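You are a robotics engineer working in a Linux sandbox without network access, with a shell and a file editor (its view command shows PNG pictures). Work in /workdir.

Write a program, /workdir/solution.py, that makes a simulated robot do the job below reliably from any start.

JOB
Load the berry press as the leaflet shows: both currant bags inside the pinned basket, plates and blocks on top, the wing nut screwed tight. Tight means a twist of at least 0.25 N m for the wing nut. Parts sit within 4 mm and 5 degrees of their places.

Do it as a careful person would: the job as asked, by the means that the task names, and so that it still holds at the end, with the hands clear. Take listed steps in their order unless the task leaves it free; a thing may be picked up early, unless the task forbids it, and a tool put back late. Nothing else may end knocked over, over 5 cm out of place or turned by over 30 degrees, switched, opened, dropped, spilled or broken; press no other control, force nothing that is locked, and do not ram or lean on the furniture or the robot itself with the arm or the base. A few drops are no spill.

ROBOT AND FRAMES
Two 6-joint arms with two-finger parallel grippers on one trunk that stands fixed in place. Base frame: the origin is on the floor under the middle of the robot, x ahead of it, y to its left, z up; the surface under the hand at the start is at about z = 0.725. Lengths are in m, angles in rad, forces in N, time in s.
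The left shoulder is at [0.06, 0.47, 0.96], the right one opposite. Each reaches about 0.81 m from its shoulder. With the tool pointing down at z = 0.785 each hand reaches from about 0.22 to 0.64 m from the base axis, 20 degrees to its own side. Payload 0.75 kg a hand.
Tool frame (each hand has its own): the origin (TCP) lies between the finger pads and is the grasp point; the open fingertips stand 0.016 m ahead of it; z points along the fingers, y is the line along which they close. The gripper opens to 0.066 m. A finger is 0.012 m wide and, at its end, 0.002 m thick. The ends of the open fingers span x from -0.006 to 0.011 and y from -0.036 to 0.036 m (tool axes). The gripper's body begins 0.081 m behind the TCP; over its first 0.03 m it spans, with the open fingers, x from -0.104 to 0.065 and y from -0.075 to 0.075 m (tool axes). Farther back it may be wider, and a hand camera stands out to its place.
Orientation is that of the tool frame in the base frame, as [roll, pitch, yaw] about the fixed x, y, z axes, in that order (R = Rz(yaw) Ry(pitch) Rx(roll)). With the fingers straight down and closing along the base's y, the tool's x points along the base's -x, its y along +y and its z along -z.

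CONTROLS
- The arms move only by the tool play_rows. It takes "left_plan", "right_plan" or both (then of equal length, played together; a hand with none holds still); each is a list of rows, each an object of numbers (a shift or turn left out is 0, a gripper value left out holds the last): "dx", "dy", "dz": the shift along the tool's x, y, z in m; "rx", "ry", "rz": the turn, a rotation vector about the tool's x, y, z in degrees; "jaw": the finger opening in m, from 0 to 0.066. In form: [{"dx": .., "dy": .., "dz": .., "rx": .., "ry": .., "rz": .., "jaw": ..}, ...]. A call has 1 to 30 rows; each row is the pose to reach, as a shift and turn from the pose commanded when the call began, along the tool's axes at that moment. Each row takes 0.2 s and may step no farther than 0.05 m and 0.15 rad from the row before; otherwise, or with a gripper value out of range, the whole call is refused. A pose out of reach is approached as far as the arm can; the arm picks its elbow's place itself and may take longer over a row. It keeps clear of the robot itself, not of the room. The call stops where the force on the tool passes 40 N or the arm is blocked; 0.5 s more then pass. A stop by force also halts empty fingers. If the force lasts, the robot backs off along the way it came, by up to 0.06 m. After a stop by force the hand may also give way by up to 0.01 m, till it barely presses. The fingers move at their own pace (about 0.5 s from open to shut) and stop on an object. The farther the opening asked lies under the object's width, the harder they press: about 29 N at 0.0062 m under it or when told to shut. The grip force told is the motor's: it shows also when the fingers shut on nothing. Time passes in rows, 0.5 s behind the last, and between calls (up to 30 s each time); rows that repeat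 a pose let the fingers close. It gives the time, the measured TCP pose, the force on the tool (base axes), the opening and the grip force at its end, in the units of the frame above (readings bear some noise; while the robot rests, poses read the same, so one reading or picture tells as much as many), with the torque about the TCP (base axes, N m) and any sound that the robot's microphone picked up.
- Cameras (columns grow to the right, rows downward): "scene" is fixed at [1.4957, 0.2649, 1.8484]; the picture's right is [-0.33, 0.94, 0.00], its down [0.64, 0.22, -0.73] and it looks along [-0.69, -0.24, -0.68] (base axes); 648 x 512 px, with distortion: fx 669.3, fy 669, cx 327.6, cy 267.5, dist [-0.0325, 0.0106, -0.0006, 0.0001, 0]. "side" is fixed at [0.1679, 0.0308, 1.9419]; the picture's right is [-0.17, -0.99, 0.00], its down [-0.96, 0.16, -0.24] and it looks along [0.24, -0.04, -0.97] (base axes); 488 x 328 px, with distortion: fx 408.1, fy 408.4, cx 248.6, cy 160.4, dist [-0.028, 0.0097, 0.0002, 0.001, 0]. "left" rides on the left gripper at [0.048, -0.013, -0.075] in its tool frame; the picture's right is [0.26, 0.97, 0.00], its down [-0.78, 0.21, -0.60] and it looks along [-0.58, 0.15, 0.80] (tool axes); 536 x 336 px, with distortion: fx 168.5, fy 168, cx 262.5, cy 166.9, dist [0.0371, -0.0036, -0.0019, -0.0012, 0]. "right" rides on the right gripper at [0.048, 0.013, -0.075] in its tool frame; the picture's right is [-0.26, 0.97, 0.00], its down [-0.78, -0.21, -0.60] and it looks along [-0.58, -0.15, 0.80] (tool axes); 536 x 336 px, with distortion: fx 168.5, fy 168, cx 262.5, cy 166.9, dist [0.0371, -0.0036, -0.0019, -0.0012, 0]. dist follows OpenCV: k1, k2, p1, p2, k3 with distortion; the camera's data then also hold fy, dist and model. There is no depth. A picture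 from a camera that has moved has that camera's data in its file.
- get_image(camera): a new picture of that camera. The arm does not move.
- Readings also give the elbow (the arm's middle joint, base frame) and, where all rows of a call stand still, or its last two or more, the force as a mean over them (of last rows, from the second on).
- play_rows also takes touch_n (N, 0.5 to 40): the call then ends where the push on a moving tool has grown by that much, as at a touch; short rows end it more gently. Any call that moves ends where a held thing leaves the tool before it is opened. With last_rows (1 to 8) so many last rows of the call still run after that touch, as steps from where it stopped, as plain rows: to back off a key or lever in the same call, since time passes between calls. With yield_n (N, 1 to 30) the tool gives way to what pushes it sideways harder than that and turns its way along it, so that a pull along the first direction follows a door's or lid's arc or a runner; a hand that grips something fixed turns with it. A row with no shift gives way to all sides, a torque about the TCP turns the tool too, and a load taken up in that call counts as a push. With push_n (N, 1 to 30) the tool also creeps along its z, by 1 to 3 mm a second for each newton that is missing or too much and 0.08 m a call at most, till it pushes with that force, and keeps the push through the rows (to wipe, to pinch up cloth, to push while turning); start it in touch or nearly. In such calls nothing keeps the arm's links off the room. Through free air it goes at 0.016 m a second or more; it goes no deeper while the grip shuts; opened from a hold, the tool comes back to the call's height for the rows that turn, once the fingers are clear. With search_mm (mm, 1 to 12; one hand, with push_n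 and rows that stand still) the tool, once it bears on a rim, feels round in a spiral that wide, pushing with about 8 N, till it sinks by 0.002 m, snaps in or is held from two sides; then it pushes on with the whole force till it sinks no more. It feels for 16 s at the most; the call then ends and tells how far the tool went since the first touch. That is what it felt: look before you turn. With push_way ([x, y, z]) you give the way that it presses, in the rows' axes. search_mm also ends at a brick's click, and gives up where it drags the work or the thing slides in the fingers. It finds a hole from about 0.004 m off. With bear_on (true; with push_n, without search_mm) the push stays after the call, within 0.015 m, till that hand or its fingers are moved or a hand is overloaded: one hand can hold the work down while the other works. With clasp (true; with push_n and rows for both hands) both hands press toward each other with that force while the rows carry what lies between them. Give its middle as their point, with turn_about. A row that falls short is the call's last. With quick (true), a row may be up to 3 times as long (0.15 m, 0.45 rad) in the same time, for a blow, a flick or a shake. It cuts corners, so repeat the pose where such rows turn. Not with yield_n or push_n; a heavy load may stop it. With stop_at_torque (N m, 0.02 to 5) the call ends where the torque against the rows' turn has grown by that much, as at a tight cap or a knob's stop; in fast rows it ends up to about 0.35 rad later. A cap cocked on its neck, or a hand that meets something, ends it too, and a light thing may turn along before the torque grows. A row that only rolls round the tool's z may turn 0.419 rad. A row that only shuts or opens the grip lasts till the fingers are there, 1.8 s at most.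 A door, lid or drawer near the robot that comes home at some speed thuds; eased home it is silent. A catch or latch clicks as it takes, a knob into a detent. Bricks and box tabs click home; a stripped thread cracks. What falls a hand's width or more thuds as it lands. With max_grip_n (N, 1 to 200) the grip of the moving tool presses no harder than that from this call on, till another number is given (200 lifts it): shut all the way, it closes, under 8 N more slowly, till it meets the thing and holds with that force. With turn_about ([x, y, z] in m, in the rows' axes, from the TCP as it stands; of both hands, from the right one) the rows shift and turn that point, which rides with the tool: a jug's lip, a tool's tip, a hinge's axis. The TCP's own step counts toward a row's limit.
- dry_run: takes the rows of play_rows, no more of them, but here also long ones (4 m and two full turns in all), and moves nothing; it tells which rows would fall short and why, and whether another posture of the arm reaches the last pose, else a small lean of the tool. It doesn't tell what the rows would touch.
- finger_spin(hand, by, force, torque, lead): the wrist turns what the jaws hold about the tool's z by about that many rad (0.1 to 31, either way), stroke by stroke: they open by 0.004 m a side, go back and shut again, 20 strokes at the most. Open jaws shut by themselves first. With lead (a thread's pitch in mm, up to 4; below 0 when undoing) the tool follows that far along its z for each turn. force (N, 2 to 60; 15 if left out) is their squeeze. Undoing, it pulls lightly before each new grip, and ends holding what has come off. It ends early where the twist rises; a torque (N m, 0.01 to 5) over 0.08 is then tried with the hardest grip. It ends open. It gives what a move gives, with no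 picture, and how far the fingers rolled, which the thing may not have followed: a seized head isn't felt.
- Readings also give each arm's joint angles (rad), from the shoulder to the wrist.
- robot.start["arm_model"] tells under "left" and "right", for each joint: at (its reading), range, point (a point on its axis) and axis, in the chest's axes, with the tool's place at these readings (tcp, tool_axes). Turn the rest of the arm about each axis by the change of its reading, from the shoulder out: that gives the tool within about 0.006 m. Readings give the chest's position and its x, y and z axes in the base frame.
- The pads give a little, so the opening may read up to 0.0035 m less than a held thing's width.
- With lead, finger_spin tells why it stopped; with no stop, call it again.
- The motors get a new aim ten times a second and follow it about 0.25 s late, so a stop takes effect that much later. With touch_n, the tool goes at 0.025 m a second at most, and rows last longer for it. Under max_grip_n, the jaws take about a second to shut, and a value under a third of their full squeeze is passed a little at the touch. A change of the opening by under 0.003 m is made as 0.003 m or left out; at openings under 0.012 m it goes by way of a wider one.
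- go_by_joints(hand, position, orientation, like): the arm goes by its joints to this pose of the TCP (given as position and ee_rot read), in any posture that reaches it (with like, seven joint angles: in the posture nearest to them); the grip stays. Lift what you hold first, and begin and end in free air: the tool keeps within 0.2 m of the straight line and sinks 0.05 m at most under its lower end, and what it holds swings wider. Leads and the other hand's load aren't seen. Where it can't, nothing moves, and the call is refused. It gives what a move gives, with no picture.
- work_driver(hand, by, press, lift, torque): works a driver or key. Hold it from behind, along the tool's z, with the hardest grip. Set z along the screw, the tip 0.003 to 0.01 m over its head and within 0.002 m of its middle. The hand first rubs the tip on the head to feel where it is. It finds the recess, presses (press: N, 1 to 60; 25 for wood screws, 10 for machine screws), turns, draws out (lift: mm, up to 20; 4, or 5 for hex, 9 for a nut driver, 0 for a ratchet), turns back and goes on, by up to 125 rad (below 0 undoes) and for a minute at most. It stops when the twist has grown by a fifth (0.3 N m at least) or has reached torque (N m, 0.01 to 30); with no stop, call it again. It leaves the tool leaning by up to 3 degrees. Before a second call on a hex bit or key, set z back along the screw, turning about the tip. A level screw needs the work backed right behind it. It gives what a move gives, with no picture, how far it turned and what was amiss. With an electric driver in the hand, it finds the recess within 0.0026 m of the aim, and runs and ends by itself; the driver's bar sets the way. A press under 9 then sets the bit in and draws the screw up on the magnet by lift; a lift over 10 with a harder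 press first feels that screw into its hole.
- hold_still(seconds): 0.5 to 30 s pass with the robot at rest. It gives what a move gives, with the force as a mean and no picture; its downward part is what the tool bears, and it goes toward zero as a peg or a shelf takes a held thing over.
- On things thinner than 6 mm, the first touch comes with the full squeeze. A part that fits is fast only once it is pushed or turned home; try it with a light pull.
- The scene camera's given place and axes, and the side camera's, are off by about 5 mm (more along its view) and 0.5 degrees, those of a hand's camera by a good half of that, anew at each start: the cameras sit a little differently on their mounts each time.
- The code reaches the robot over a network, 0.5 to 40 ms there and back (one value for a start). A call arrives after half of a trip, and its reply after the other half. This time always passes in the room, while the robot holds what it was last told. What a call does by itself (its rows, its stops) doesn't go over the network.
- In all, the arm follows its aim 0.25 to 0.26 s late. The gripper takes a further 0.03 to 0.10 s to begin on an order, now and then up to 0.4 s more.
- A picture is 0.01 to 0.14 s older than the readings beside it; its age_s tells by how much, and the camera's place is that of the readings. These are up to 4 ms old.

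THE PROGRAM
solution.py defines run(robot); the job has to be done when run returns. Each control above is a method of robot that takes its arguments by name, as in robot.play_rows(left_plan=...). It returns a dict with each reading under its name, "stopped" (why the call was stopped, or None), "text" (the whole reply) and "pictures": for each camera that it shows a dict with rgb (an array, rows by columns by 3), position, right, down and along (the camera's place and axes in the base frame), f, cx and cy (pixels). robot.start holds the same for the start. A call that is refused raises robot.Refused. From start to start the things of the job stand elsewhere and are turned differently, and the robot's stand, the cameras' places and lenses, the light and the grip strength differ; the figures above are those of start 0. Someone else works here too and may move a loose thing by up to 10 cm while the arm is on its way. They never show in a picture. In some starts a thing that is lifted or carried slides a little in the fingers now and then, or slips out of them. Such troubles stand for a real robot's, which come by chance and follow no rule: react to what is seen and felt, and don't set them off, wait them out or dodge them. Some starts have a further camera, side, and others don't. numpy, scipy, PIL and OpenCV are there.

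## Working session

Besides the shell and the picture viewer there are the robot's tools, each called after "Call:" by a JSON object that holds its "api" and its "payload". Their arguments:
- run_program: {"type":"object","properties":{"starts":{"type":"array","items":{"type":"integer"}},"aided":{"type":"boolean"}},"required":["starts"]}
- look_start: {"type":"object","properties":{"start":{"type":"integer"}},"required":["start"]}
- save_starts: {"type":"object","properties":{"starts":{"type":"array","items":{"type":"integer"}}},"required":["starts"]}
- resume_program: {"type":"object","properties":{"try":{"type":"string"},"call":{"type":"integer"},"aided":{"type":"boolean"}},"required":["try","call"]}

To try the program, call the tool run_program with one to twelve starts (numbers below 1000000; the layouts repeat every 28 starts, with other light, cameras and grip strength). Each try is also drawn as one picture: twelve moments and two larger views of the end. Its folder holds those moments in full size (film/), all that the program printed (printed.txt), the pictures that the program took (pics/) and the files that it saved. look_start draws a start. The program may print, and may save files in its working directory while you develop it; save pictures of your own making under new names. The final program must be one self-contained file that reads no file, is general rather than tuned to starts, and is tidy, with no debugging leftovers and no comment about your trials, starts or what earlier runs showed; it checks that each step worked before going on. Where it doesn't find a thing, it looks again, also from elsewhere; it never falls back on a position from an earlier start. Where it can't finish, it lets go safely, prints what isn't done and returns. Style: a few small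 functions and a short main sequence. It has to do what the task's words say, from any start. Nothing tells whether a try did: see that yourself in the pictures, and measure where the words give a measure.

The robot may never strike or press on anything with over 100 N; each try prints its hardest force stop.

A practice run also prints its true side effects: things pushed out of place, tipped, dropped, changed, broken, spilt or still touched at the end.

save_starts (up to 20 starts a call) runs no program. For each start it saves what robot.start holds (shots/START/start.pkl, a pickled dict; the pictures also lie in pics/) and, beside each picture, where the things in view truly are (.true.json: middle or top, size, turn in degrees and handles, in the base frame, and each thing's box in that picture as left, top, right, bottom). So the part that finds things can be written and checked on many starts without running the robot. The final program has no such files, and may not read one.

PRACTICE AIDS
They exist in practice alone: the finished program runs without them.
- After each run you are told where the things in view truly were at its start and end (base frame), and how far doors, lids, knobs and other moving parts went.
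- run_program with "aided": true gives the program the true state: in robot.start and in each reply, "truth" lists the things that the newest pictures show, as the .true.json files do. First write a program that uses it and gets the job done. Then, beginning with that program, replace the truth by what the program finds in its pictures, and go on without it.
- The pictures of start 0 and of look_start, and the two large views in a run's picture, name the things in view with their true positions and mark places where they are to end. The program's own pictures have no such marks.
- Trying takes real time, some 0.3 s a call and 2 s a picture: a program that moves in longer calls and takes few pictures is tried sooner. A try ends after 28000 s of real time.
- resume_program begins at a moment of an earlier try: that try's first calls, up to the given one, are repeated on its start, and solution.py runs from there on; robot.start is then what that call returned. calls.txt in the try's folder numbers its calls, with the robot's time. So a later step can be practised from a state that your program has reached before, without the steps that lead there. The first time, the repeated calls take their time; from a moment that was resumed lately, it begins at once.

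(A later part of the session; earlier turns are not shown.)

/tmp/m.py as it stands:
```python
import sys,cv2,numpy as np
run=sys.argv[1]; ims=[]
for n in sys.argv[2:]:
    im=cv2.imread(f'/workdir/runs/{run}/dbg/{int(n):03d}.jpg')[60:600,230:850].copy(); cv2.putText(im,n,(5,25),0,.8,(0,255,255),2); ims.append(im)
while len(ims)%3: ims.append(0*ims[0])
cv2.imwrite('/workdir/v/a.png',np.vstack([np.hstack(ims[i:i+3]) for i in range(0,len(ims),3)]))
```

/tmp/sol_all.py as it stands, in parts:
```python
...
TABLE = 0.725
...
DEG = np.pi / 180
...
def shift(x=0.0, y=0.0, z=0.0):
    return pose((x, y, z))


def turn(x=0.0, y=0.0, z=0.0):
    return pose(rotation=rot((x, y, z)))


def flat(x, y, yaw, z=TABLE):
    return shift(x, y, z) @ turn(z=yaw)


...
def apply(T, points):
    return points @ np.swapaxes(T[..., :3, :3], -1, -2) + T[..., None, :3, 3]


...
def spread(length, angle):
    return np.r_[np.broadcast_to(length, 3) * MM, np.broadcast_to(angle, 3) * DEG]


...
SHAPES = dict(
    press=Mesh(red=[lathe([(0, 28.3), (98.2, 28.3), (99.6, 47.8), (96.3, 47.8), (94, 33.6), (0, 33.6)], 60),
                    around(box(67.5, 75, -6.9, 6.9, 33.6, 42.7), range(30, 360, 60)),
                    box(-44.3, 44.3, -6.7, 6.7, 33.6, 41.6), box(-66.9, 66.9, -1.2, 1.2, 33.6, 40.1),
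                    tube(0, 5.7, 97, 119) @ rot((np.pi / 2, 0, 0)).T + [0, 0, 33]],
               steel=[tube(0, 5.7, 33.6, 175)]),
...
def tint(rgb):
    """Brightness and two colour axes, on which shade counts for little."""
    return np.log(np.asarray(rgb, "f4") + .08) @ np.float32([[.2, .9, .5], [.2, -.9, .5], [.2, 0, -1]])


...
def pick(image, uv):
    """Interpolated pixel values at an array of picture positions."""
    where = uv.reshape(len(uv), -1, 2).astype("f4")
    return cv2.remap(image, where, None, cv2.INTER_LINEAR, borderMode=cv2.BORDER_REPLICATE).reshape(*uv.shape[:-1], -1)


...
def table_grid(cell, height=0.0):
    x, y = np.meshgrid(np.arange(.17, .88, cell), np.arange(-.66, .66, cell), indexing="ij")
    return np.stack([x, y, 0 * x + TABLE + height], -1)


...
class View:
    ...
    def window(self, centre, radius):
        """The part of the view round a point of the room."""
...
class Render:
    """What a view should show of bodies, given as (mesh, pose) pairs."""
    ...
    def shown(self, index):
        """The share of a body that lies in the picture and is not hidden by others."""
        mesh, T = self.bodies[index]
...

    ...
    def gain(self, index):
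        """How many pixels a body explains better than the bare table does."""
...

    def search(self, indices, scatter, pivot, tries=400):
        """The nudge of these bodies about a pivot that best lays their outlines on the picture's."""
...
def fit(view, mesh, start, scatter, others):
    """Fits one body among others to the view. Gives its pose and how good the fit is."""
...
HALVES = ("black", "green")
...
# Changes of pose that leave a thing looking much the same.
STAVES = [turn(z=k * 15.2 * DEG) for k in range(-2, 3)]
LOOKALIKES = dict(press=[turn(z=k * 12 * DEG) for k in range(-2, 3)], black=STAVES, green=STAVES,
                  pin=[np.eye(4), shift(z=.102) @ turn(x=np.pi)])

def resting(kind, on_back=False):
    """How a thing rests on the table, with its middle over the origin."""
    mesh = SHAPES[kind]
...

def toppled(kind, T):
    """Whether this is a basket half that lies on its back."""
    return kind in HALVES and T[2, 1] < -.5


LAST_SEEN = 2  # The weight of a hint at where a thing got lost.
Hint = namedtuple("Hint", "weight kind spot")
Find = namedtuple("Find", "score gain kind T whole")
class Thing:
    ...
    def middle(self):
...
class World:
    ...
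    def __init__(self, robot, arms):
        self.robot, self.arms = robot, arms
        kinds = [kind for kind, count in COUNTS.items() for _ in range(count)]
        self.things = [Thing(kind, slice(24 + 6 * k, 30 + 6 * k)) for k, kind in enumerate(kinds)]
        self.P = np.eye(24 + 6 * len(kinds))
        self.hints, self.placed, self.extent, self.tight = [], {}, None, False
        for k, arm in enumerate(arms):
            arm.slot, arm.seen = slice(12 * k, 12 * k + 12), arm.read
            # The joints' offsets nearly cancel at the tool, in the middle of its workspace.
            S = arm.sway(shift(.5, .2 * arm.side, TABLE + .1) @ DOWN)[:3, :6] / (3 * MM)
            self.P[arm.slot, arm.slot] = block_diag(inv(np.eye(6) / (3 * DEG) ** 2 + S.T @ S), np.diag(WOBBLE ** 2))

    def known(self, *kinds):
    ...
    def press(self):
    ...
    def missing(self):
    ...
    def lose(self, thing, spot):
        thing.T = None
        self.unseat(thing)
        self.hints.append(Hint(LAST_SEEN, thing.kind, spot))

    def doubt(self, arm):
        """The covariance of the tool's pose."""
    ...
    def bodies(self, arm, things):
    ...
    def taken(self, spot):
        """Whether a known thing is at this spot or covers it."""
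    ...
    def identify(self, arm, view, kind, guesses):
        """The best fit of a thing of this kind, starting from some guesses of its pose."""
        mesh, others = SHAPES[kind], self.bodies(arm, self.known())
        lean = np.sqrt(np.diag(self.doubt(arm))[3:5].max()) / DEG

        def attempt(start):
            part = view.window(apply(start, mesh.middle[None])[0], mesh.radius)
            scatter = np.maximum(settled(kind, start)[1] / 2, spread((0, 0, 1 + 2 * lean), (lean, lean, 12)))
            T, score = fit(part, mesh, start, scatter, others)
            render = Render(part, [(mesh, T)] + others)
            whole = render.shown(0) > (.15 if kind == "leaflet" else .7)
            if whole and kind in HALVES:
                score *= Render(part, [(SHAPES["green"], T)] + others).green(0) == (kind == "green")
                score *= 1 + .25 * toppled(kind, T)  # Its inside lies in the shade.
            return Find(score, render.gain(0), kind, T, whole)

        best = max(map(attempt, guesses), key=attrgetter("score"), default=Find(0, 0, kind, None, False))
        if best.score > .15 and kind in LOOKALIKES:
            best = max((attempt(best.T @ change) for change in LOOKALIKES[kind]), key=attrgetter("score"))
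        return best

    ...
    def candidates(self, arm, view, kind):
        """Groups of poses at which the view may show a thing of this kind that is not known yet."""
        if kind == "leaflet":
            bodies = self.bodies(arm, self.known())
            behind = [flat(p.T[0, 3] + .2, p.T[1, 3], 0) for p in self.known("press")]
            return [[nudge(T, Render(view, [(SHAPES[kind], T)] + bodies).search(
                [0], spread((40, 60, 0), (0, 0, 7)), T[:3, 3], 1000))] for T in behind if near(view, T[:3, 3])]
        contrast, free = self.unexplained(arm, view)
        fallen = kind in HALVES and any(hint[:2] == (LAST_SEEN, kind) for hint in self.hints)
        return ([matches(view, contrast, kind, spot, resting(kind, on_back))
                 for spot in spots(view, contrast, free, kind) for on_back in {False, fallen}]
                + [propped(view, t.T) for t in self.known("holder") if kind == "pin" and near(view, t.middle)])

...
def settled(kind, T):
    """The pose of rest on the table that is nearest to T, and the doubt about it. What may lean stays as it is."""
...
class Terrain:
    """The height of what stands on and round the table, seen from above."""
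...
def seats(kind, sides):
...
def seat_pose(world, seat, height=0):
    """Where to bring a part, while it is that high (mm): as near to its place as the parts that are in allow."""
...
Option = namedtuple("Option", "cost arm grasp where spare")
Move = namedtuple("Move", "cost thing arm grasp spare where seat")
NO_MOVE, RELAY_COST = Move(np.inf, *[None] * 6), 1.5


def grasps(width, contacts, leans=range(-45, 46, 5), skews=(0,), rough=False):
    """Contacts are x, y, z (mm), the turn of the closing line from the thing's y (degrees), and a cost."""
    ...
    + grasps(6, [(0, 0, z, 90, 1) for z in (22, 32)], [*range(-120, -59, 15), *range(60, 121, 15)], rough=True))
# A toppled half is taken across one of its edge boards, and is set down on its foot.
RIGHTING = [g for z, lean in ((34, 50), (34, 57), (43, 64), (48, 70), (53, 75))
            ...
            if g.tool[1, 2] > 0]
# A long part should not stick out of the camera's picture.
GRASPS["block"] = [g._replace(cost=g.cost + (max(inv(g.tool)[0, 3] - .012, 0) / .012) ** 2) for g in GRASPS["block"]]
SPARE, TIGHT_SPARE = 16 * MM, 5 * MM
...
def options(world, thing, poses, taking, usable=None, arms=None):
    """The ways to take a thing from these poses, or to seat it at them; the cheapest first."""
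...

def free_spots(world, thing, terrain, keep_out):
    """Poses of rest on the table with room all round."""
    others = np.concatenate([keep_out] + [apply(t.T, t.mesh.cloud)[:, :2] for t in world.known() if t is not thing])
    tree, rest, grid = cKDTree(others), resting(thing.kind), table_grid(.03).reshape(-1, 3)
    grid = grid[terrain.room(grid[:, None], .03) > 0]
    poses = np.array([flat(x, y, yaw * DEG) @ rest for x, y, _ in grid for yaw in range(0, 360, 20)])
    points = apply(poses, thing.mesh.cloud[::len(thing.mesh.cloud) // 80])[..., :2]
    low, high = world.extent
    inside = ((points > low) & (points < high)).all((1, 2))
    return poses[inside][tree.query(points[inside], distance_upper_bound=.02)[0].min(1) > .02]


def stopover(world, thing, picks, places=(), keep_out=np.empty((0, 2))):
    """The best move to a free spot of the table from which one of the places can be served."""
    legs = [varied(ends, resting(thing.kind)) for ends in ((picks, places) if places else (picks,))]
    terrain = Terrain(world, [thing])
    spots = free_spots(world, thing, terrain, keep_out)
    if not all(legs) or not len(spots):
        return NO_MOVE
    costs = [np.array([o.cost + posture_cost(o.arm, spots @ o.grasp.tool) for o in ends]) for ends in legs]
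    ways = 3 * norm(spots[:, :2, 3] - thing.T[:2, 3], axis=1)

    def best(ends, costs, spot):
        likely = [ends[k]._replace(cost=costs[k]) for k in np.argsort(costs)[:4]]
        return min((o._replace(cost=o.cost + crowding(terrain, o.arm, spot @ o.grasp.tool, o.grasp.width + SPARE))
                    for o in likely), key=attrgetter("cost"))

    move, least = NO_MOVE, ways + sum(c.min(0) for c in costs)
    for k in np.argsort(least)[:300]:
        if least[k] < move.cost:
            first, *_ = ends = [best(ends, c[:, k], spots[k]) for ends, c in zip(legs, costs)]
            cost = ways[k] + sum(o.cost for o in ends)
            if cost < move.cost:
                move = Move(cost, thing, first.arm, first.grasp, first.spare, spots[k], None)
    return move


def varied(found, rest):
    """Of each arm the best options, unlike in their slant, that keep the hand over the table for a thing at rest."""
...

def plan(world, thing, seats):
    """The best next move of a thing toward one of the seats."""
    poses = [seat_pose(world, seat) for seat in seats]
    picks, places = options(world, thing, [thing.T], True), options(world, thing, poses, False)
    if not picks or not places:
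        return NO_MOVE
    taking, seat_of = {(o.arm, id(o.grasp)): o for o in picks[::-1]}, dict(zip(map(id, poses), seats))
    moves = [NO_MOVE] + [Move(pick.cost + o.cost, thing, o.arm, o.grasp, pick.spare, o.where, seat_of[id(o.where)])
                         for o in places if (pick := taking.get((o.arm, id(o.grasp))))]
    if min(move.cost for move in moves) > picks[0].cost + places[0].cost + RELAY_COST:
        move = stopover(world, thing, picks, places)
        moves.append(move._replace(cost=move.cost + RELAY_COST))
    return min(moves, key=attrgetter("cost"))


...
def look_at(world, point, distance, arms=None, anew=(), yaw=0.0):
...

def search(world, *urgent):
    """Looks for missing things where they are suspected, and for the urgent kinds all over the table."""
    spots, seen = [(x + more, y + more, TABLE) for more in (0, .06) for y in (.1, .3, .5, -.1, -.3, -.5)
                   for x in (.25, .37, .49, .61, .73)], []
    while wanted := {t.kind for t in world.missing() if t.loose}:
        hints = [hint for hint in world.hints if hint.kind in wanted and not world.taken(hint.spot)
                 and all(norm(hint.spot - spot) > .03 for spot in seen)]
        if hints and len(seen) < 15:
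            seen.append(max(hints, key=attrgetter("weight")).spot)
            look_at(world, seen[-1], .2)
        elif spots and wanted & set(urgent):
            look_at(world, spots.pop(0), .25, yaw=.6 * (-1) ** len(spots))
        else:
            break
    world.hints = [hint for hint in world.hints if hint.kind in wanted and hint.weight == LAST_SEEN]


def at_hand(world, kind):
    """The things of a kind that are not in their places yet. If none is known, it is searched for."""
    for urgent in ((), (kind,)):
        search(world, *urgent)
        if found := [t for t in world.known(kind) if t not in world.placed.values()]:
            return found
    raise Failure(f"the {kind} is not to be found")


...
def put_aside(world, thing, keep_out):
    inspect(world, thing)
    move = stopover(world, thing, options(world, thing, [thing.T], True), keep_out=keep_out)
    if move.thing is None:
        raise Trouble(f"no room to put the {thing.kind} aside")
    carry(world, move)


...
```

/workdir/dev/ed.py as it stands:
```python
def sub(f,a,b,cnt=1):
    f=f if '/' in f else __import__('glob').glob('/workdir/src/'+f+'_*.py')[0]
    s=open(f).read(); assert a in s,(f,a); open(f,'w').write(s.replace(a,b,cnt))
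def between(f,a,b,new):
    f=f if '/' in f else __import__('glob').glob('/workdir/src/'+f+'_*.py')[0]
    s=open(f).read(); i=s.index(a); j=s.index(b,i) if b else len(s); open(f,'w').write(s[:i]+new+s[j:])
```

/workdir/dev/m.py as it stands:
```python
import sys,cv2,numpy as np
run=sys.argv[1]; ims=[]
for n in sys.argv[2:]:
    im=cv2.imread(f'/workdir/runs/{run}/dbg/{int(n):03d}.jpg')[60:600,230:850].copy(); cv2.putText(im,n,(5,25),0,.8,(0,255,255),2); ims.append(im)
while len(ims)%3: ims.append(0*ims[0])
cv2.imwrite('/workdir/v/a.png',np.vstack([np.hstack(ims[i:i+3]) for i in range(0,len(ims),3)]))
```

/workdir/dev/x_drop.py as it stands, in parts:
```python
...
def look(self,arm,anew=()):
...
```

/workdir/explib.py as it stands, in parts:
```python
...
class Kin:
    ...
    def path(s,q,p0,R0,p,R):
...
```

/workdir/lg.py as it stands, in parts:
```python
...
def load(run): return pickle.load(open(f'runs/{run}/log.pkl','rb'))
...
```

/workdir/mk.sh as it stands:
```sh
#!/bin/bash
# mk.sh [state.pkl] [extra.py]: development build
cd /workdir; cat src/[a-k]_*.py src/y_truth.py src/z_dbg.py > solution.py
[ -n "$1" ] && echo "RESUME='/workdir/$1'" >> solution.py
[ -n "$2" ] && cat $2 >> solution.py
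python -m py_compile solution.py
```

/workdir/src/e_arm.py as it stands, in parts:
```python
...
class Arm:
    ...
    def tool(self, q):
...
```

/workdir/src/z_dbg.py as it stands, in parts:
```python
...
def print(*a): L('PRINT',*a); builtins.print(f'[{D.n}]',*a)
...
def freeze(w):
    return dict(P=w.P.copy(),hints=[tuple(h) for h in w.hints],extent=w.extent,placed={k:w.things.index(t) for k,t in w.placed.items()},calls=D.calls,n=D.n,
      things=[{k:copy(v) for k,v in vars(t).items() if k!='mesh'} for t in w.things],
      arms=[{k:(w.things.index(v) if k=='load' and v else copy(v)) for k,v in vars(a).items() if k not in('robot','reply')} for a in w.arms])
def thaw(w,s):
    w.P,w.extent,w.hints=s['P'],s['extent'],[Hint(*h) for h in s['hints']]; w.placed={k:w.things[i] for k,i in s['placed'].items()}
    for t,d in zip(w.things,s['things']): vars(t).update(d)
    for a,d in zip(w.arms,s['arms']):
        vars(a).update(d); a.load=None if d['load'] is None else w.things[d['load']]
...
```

```bash
cd /workdir; python dev/m.py 046_start7 16 17 18 19 24 25 27 60 61; python - <<'EOF'
import pickle
for n in (16,17,18,19,22,24,25,27,59,62):
    d=pickle.load(open(f'/workdir/runs/046_start7/dbg/{n:03d}.pkl','rb')); t=d['truth']; t=t['things'] if isinstance(t,dict) else t
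    print(n,[(x['name'][:5],x['centre'],x['yaw'],x.get('tilt')) for x in t if 'half' in x['name']],[(round(h[0],2),h[1],h[2].round(2).tolist()) for h in d['state']['hints']])
EOF
```

```text
16 [('black', [0.25, -0.001, 0.775], 103.0, 0), ('green', [0.302, 0.183, 0.775], -29.0, 0)] []
17 [('black', [0.25, -0.001, 0.775], 103.0, 0), ('green', [0.301, 0.115, 0.775], -29.0, 0)] []
18 [('black', [0.25, -0.001, 0.775], 103.0, 0), ('green', [0.301, 0.115, 0.775], -29.0, 0)] [(2, 'green', [0.3, 0.19, 0.77])]
19 [('black', [0.25, -0.001, 0.775], 103.0, 0), ('green', [0.301, 0.115, 0.775], -29.0, 0)] [(2, 'green', [0.3, 0.19, 0.77])]
22 [('black', [0.25, -0.001, 0.775], 103.0, 0), ('green', [0.294, 0.125, 0.775], -28.0, 0)] [(2, 'green', [0.3, 0.19, 0.77])]
24 [('black', [0.25, -0.001, 0.775], 103.0, 0), ('green', [0.273, 0.139, 0.775], -27.0, 0)] [(2, 'green', [0.3, 0.19, 0.77])]
25 [('black', [0.25, -0.001, 0.775], 103.0, 0), ('green', [0.328, 0.291, 0.938], -79.0, 25)] [(2, 'green', [0.3, 0.19, 0.77])]
27 [('black', [0.25, -0.001, 0.775], 103.0, 0), ('green', [0.458, 0.111, 0.974], -114.0, 26)] [(2, 'green', [0.3, 0.19, 0.77])]
59 [('black', [0.25, -0.001, 0.775], 103.0, 0), ('green', [0.268, 0.099, 0.95], -80.0, 26)] [(2, 'green', [0.3, 0.19, 0.77])]
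62 [('black', [0.255, -0.016, 0.775], 91.0, 0), ('green', [0.426, 0.124, 0.93], -60.0, 30)] [(2, 'green', [0.3, 0.19, 0.77])]
```

View /workdir/v/a.png

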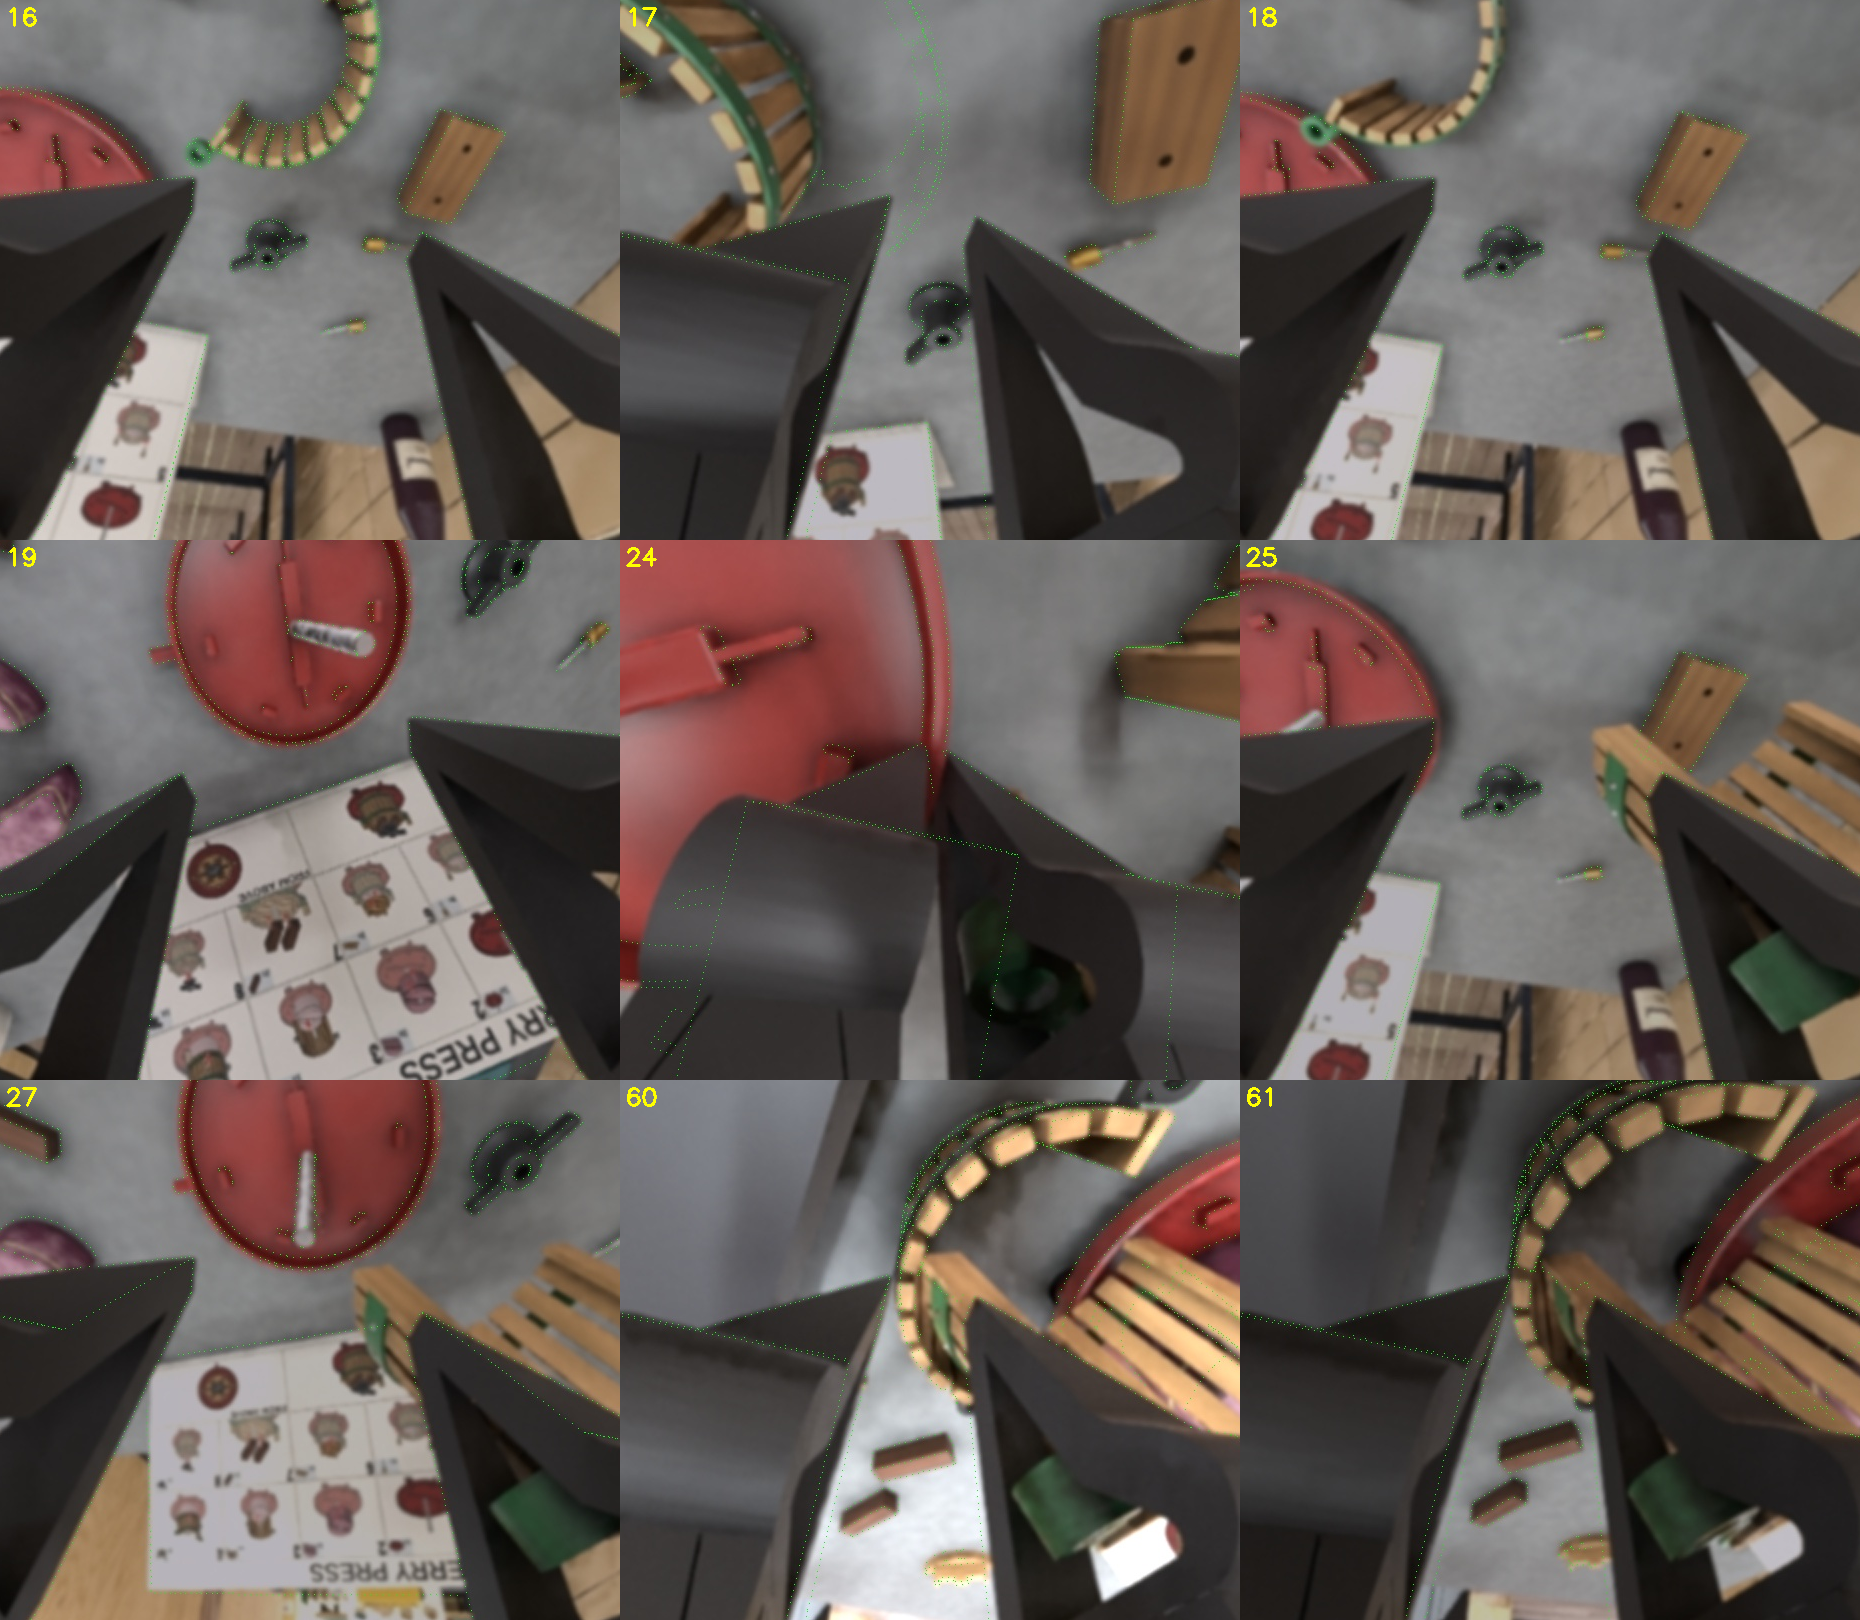

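```bash
cd /workdir; cat > dev/flip.py <<'EOF'
from rep import *
import glob,sys
from multiprocessing import Pool
FLIP=shift(z=.1)@turn(y=np.pi)
def one(a):
    run,n=a; out=[]
    try:
        W,arm,anew,TT=load(run,n)
        c=[t for t in W.known(*HALVES) if t.loose and t is not arm.load]
        if not anew and n>14: return out
        v=W.look(arm,anew)
    except Exception as e: return out
    for t in W.known(*HALVES):
        if not(t.loose and t is not arm.load and t.clear): continue
        tr=[tt for k,T,tt in TT if k==t.kind]
        if not tr: continue
        tt=tr[0]; R=(turn(z=tt['yaw']*DEG)@turn(x=-tt.get('tilt',0)*DEG))[:3,:3]
        right=R[:,2]@t.T[:3,2]>0; T=t.T if right else t.T@FLIP
        part=v.window(t.middle,t.mesh.radius); others=W.bodies(arm,[x for x in W.known() if x is not t])
        a,b=[Render(part,[(t.mesh,P)]+others) for P in (T,T@FLIP)]
        d=(a.material[a.face]!=b.material[b.face])&a.free
        like=[np.exp(-((part.tint[d]-r.colour[r.face[d]])**2).sum(1)/.12).mean() for r in(a,b)]
        out.append((run[4:],n,t.kind,tt.get('tilt'),bool(right),t in anew,round(a.gain(0)),round(b.gain(0)),int(d.sum()),round(float(like[0]),2),round(float(like[1]),2)))
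    return out
if __name__=='__main__':
    jobs=[(f.split('/')[1],int(f[-7:-4])) for f in sorted(glob.glob('runs/046*/dbg/*.pkl')) if 'start7/' not in f]
    R=[r for o in Pool(8).map(one,jobs,4) for r in o]; pickle.dump(R,open('v/flip.pkl','wb'))
    for kind in HALVES:
      for tilt in(0,90,180):
        S=[r for r in R if r[2]==kind and abs(r[3]-tilt)<30]
        if S:
            g=np.array([(r[6]-r[7])/r[8] for r in S]); l=np.array([r[9]-r[10] for r in S])
            print(kind,tilt,len(S),'wrong now',sum(not r[4] for r in S),'gain',np.percentile(g,[0,5,50]).round(2),'like',np.percentile(l,[0,5,50]).round(2))
    for r in sorted(R,key=lambda r:r[9]-r[10])[:8]: print(r)
EOF
cat py; nproc; time ./py dev/flip.py
```

```text
#!/bin/bash
cd /workdir; OMP_NUM_THREADS=1 PYTHONPATH=/workdir/dev:$PYTHONPATH timeout 570 python "$@"
2
black 0 54 wrong now 0 gain [0.17 0.24 0.47] like [0.16 0.24 0.44]
black 90 26 wrong now 1 gain [0.32 0.32 0.39] like [0.28 0.36 0.38]
black 180 4 wrong now 4 gain [0.41 0.42 0.47] like [0.38 0.39 0.46]
green 0 65 wrong now 0 gain [0.02 0.08 0.32] like [0.04 0.08 0.3 ]
green 90 8 wrong now 0 gain [0.19 0.2  0.31] like [0.25 0.26 0.31]
('start10', 126, 'green', 0, True, True, 999, 989, 407, 0.49, 0.45)
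('start21', 70, 'green', 0, True, True, 1083, 1059, 465, 0.52, 0.46)
('start5', 118, 'green', 0, True, True, 910, 897, 386, 0.51, 0.45)
('start1', 91, 'green', 0, True, True, 1207, 1180, 397, 0.5, 0.43)
('start1', 84, 'green', 0, True, True, 1305, 1237, 504, 0.48, 0.36)
('start5', 101, 'green', 0, True, True, 1088, 1008, 599, 0.49, 0.36)
('start8', 4, 'green', 0, True, False, 866, 750, 872, 0.52, 0.38)
('start10', 53, 'black', 0, True, True, 1010, 910, 562, 0.63, 0.47)
real	2m41.919s
user	4m36.186s
sys	0m8.581s
```

```bash
cd /workdir; cat > /tmp/e.py <<'EOF'
import sys; sys.path.insert(0,'/workdir/dev')
from ed import *
sub('d','''STAVES = [turn(z=k * 15.2 * DEG) for k in range(-2, 3)]
''','''STAVES = [turn(z=k * 15.2 * DEG) for k in range(-2, 3)]
END_FOR_END = shift(z=.1) @ turn(y=np.pi)
''')
sub('d','''    """Whether this is a basket half that lies on its back."""
    return kind in HALVES and T[2, 1] < -.5''','''    """Whether this is a basket half that lies on its back or stands on its head."""
    return kind in HALVES and T[2, 2] < .5''')
sub('d','''        self.hints, self.placed, self.extent, self.tight = [], {}, None, False
''','''        self.hints, self.placed, self.extent, self.tight = [], {}, None, False
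        self.upset = set()  # The halves that got lost at some time, and so may have toppled.
''')
sub('d','''        self.hints.append(Hint(LAST_SEEN, thing.kind, spot))
''','''        self.hints.append(Hint(LAST_SEEN, thing.kind, spot))
        self.upset |= {thing.kind} & set(HALVES)
''')
between('d','        def attempt(start):','        best = max(map(attempt','''        def attempt(start):
            part = view.window(apply(start, mesh.middle[None])[0], mesh.radius)
            scatter = np.maximum(settled(kind, start)[1] / 2, spread((0, 0, 1 + 2 * lean), (lean, lean, 12)))
            T, score = fit(part, mesh, start, scatter, others)
            ends = [T, T @ END_FOR_END][:1 + (kind in self.upset)]
            if max(ends, key=lambda end: Render(part, [(mesh, end)] + others).gain(0)) is not T:
                T, score = fit(part, mesh, ends[1], scatter, others)
            render = Render(part, [(mesh, T)] + others)
            whole = render.shown(0) > (.15 if kind == "leaflet" else .7)
            if whole and kind in HALVES:
                green = any(Render(part, [(SHAPES["green"], end)] + others).green(0) for end in ends)
                score *= (green == (kind == "green")) * (1 + .25 * toppled(kind, T))  # A toppled half is in more shade.
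            return Find(score, render.gain(0), kind, T, whole)

''')
sub('d','''            ends = [T, T @ END_FOR_END][:1 + (kind in self.upset)]
            if max(ends, key=lambda end: Render(part, [(mesh, end)] + others).gain(0)) is not T:
''','''            ends = [T, T @ END_FOR_END] if kind in self.upset else [T]
            if ends[1:] and max(ends, key=lambda end: Render(part, [(mesh, end)] + others).gain(0)) is not T:
''')
sub('d','''        fallen = kind in HALVES and any(hint[:2] == (LAST_SEEN, kind) for hint in self.hints)
''','')
sub('d','for on_back in {False, fallen}]','for on_back in {False, kind in self.upset}]')

between('g','# A toppled half is taken across','# A long part should','''# A toppled half is taken across an edge board: to be stood on its foot, or at least to be laid down elsewhere.
RIGHTING, LAYING = [[g for z, lean in holds for x in (-56.5, 56.5)
                     for g in grasps(17, [(x, 4, z, 90, 0)], (-lean, lean), (-8, 0, 8), True) if g.tool[1, 2] > 0]
                    for holds in (((34, 50), (34, 57), (43, 64), (48, 70), (53, 75)),
                                  ((34, 40), (34, 50), (43, 64), *product([50], range(80, 141, 10))))]
''')
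sub('g','''def free_spots(world, thing, terrain, keep_out):''','''def free_spots(world, thing, rest, terrain, keep_out):''')
sub('g','''    tree, rest, grid = cKDTree(others), resting(thing.kind), table_grid(.03).reshape(-1, 3)''','''    tree, grid = cKDTree(others), table_grid(.03).reshape(-1, 3)''')
sub('g','''def stopover(world, thing, picks, places=(), keep_out=np.empty((0, 2))):''','''def stopover(world, thing, picks, places=(), keep_out=NOWHERE, on_back=False):''')
sub('g','''    legs = [varied(ends, resting(thing.kind)) for ends in ((picks, places) if places else (picks,))]
    terrain = Terrain(world, [thing])
    spots = free_spots(world, thing, terrain, keep_out)
''','''    rest, terrain = resting(thing.kind, on_back), Terrain(world, [thing])
    legs = [varied(ends, rest) for ends in ((picks, places) if places else (picks,))]
    spots = free_spots(world, thing, rest, terrain, keep_out)
''')
sub('g','''NO_MOVE, RELAY_COST = Move(np.inf, *[None] * 6), 1.5
''','''NO_MOVE, NOWHERE, RELAY_COST = Move(np.inf, *[None] * 6), np.empty((0, 2)), 1.5
''')
between('g','def plan(world',None,'''def relay(world, thing, places=(), keep_out=NOWHERE):
    """The best move that stands a thing elsewhere on the table. A toppled half may have to be laid handier first."""
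    move = stopover(world, thing, options(world, thing, [thing.T], True), places, keep_out)
    if move.thing is None and toppled(thing.kind, thing.T):
        onward = [Option(0, arm, grasp, None, SPARE) for arm, grasp in product(world.arms, RIGHTING)]
        move = stopover(world, thing, options(world, thing, [thing.T], True, LAYING), onward, keep_out, True)
    return move._replace(cost=move.cost + RELAY_COST)


def plan(world, thing, seats):
    """The best next move of a thing toward one of the seats."""
    poses = [seat_pose(world, seat) for seat in seats]
    picks, places = options(world, thing, [thing.T], True), options(world, thing, poses, False)
    taking, seat_of = {(o.arm, id(o.grasp)): o for o in picks[::-1]}, dict(zip(map(id, poses), seats))
    moves = [NO_MOVE] + [Move(pick.cost + o.cost, thing, o.arm, o.grasp, pick.spare, o.where, seat_of[id(o.where)])
                         for o in places if (pick := taking.get((o.arm, id(o.grasp))))]
    if places and min(move.cost for move in moves) > sum(o.cost for o in picks[:1] + places[:1]) + RELAY_COST:
        moves.append(relay(world, thing, places))
    return min(moves, key=attrgetter("cost"))
''')
sub('i','''    move = stopover(world, thing, options(world, thing, [thing.T], True), keep_out=keep_out)''','''    move = relay(world, thing, keep_out=keep_out)''')

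between('h','def search(world','def at_hand','''def search(world, *urgent):
    """Looks for missing things where they are suspected, round where they got lost, and if urgent all over."""
    spots, seen = [(x + more, y + more, TABLE) for more in (0, .06) for y in (.1, .3, .5, -.1, -.3, -.5)
                   for x in (.25, .37, .49, .61, .73)], []
    while wanted := {t.kind for t in world.missing() if t.loose}:
        hints = [hint for hint in world.hints if hint.kind in wanted and not world.taken(hint.spot)
                 and all(norm(hint.spot - spot) > .03 for spot in seen)]
        ways = [min((norm(hint.spot - spot) for hint in world.hints if hint.kind in wanted
                     and hint.weight == LAST_SEEN), default=np.inf) for spot in spots]
        if hints and len(seen) < 15:
            seen.append(max(hints, key=attrgetter("weight")).spot)
            look_at(world, seen[-1], .2)
        elif spots and (wanted & set(urgent) or min(ways) < .25):
            look_at(world, spots.pop(np.argmin(ways)), .25, yaw=.6 * (-1) ** len(spots))
        else:
            break
    world.hints = [hint for hint in world.hints if hint.kind in wanted and hint.weight == LAST_SEEN]


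''')
sub('z',"placed={k:w.things.index(t)","upset=set(w.upset),placed={k:w.things.index(t)")
sub('z',"    for t,d in zip(w.things,s['things'])","    w.upset=s.get('upset',{h[1] for h in s['hints'] if h[0]==2}&set(HALVES))\n    for t,d in zip(w.things,s['things'])")
EOF
python /tmp/e.py; ./mk.sh; sed -n 1,12p dev/lib.py; cat > dev/reach.py <<'EOF'
from rep import *
W,arm,anew,TT=load('046_start8',55)
t=W.known('black')[0]
for x in W.known():
    if x.kind not in('press','leaflet','bag','black'): x.T=None
print('press',W.press.T[:2,3],'leaflet',W.known('leaflet')[0].T[:2,3])
for name,rest in(('back',resting('black',True)),('head',resting('black')@END_FOR_END)):
  print(name,'(R: can be righted, L: can be laid elsewhere) headings 0..330')
  for x,y in((.6,.1),(.6,0),(.6,-.05),(.64,0),(.68,-.04),(.55,.11),(.44,.16),(.25,.1)):
    s=''
    for yaw in range(0,360,30):
        t.T=flat(x,y,yaw*DEG)@rest
        s+='R' if options(W,t,[t.T],True) else 'L' if options(W,t,[t.T],True,LAYING) else '.'
    print(x,y,s)
EOF
./py dev/reach.py
```

```text
import sys,os,pickle,glob,time,json
sys.path[:0]=['/workdir','/workdir/dev']
_src=''.join(open(f).read() for f in sorted(glob.glob('/workdir/src/[a-k]_*.py')))
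open('/tmp/sol_all.py','w').write(_src)
exec(compile(_src,'/tmp/sol_all.py','exec'))
exec(open('/workdir/src/y_truth.py').read())
from mont import mont
np.set_printoptions(suppress=True,precision=2,linewidth=170)
def layout(s):
    import tr
    TT=[(k,T) for k,T,_ in true_things(tr.truth(s%28))]; P=dict(TT)['press']
    if 'leaflet' not in dict(TT): TT.append(('leaflet',flat(P[0,3]+.17,P[1,3]+(.05 if s%28==3 else -.02),0)))
press [ 0.42 -0.02] leaflet [0.73 0.03]
back (R: can be righted, L: can be laid elsewhere) headings 0..330
0.6 0.1 RRRRRRLLLLLR
0.6 0 R.RRR.LLLLLL
0.6 -0.05 LLRRRRRRLLLL
0.64 0 L..L..LLLLLL
0.68 -0.04 ...L.L...L.L
0.55 0.11 RRRRRRRLLLRR
0.44 0.16 RRRRRRRRRRRR
0.25 0.1 RRRRRRRRRRRR
head (R: can be righted, L: can be laid elsewhere) headings 0..330
0.6 0.1 .....LLL.LL.
0.6 0 L.....LLLLLL
0.6 -0.05 L.....LLLLLL
0.64 0 L.....LLLLLL
0.68 -0.04 .........LLL
0.55 0.11 .....LLLLLL.
0.44 0.16 ...LLLLLLLLL
0.25 0.1 .LLLLLL.....
```

```bash
cd /workdir; mkdir -p /tmp/keep; cp -r runs/046_start8 /tmp/keep/; rm -rf runs/046*/dbg runs/046*/pics runs/04[36]*/*.pkl; awk 'length>120' src/[a-k]_*.py; ./mk.sh "" dev/x_drop.py
```

```text
(no output)
```

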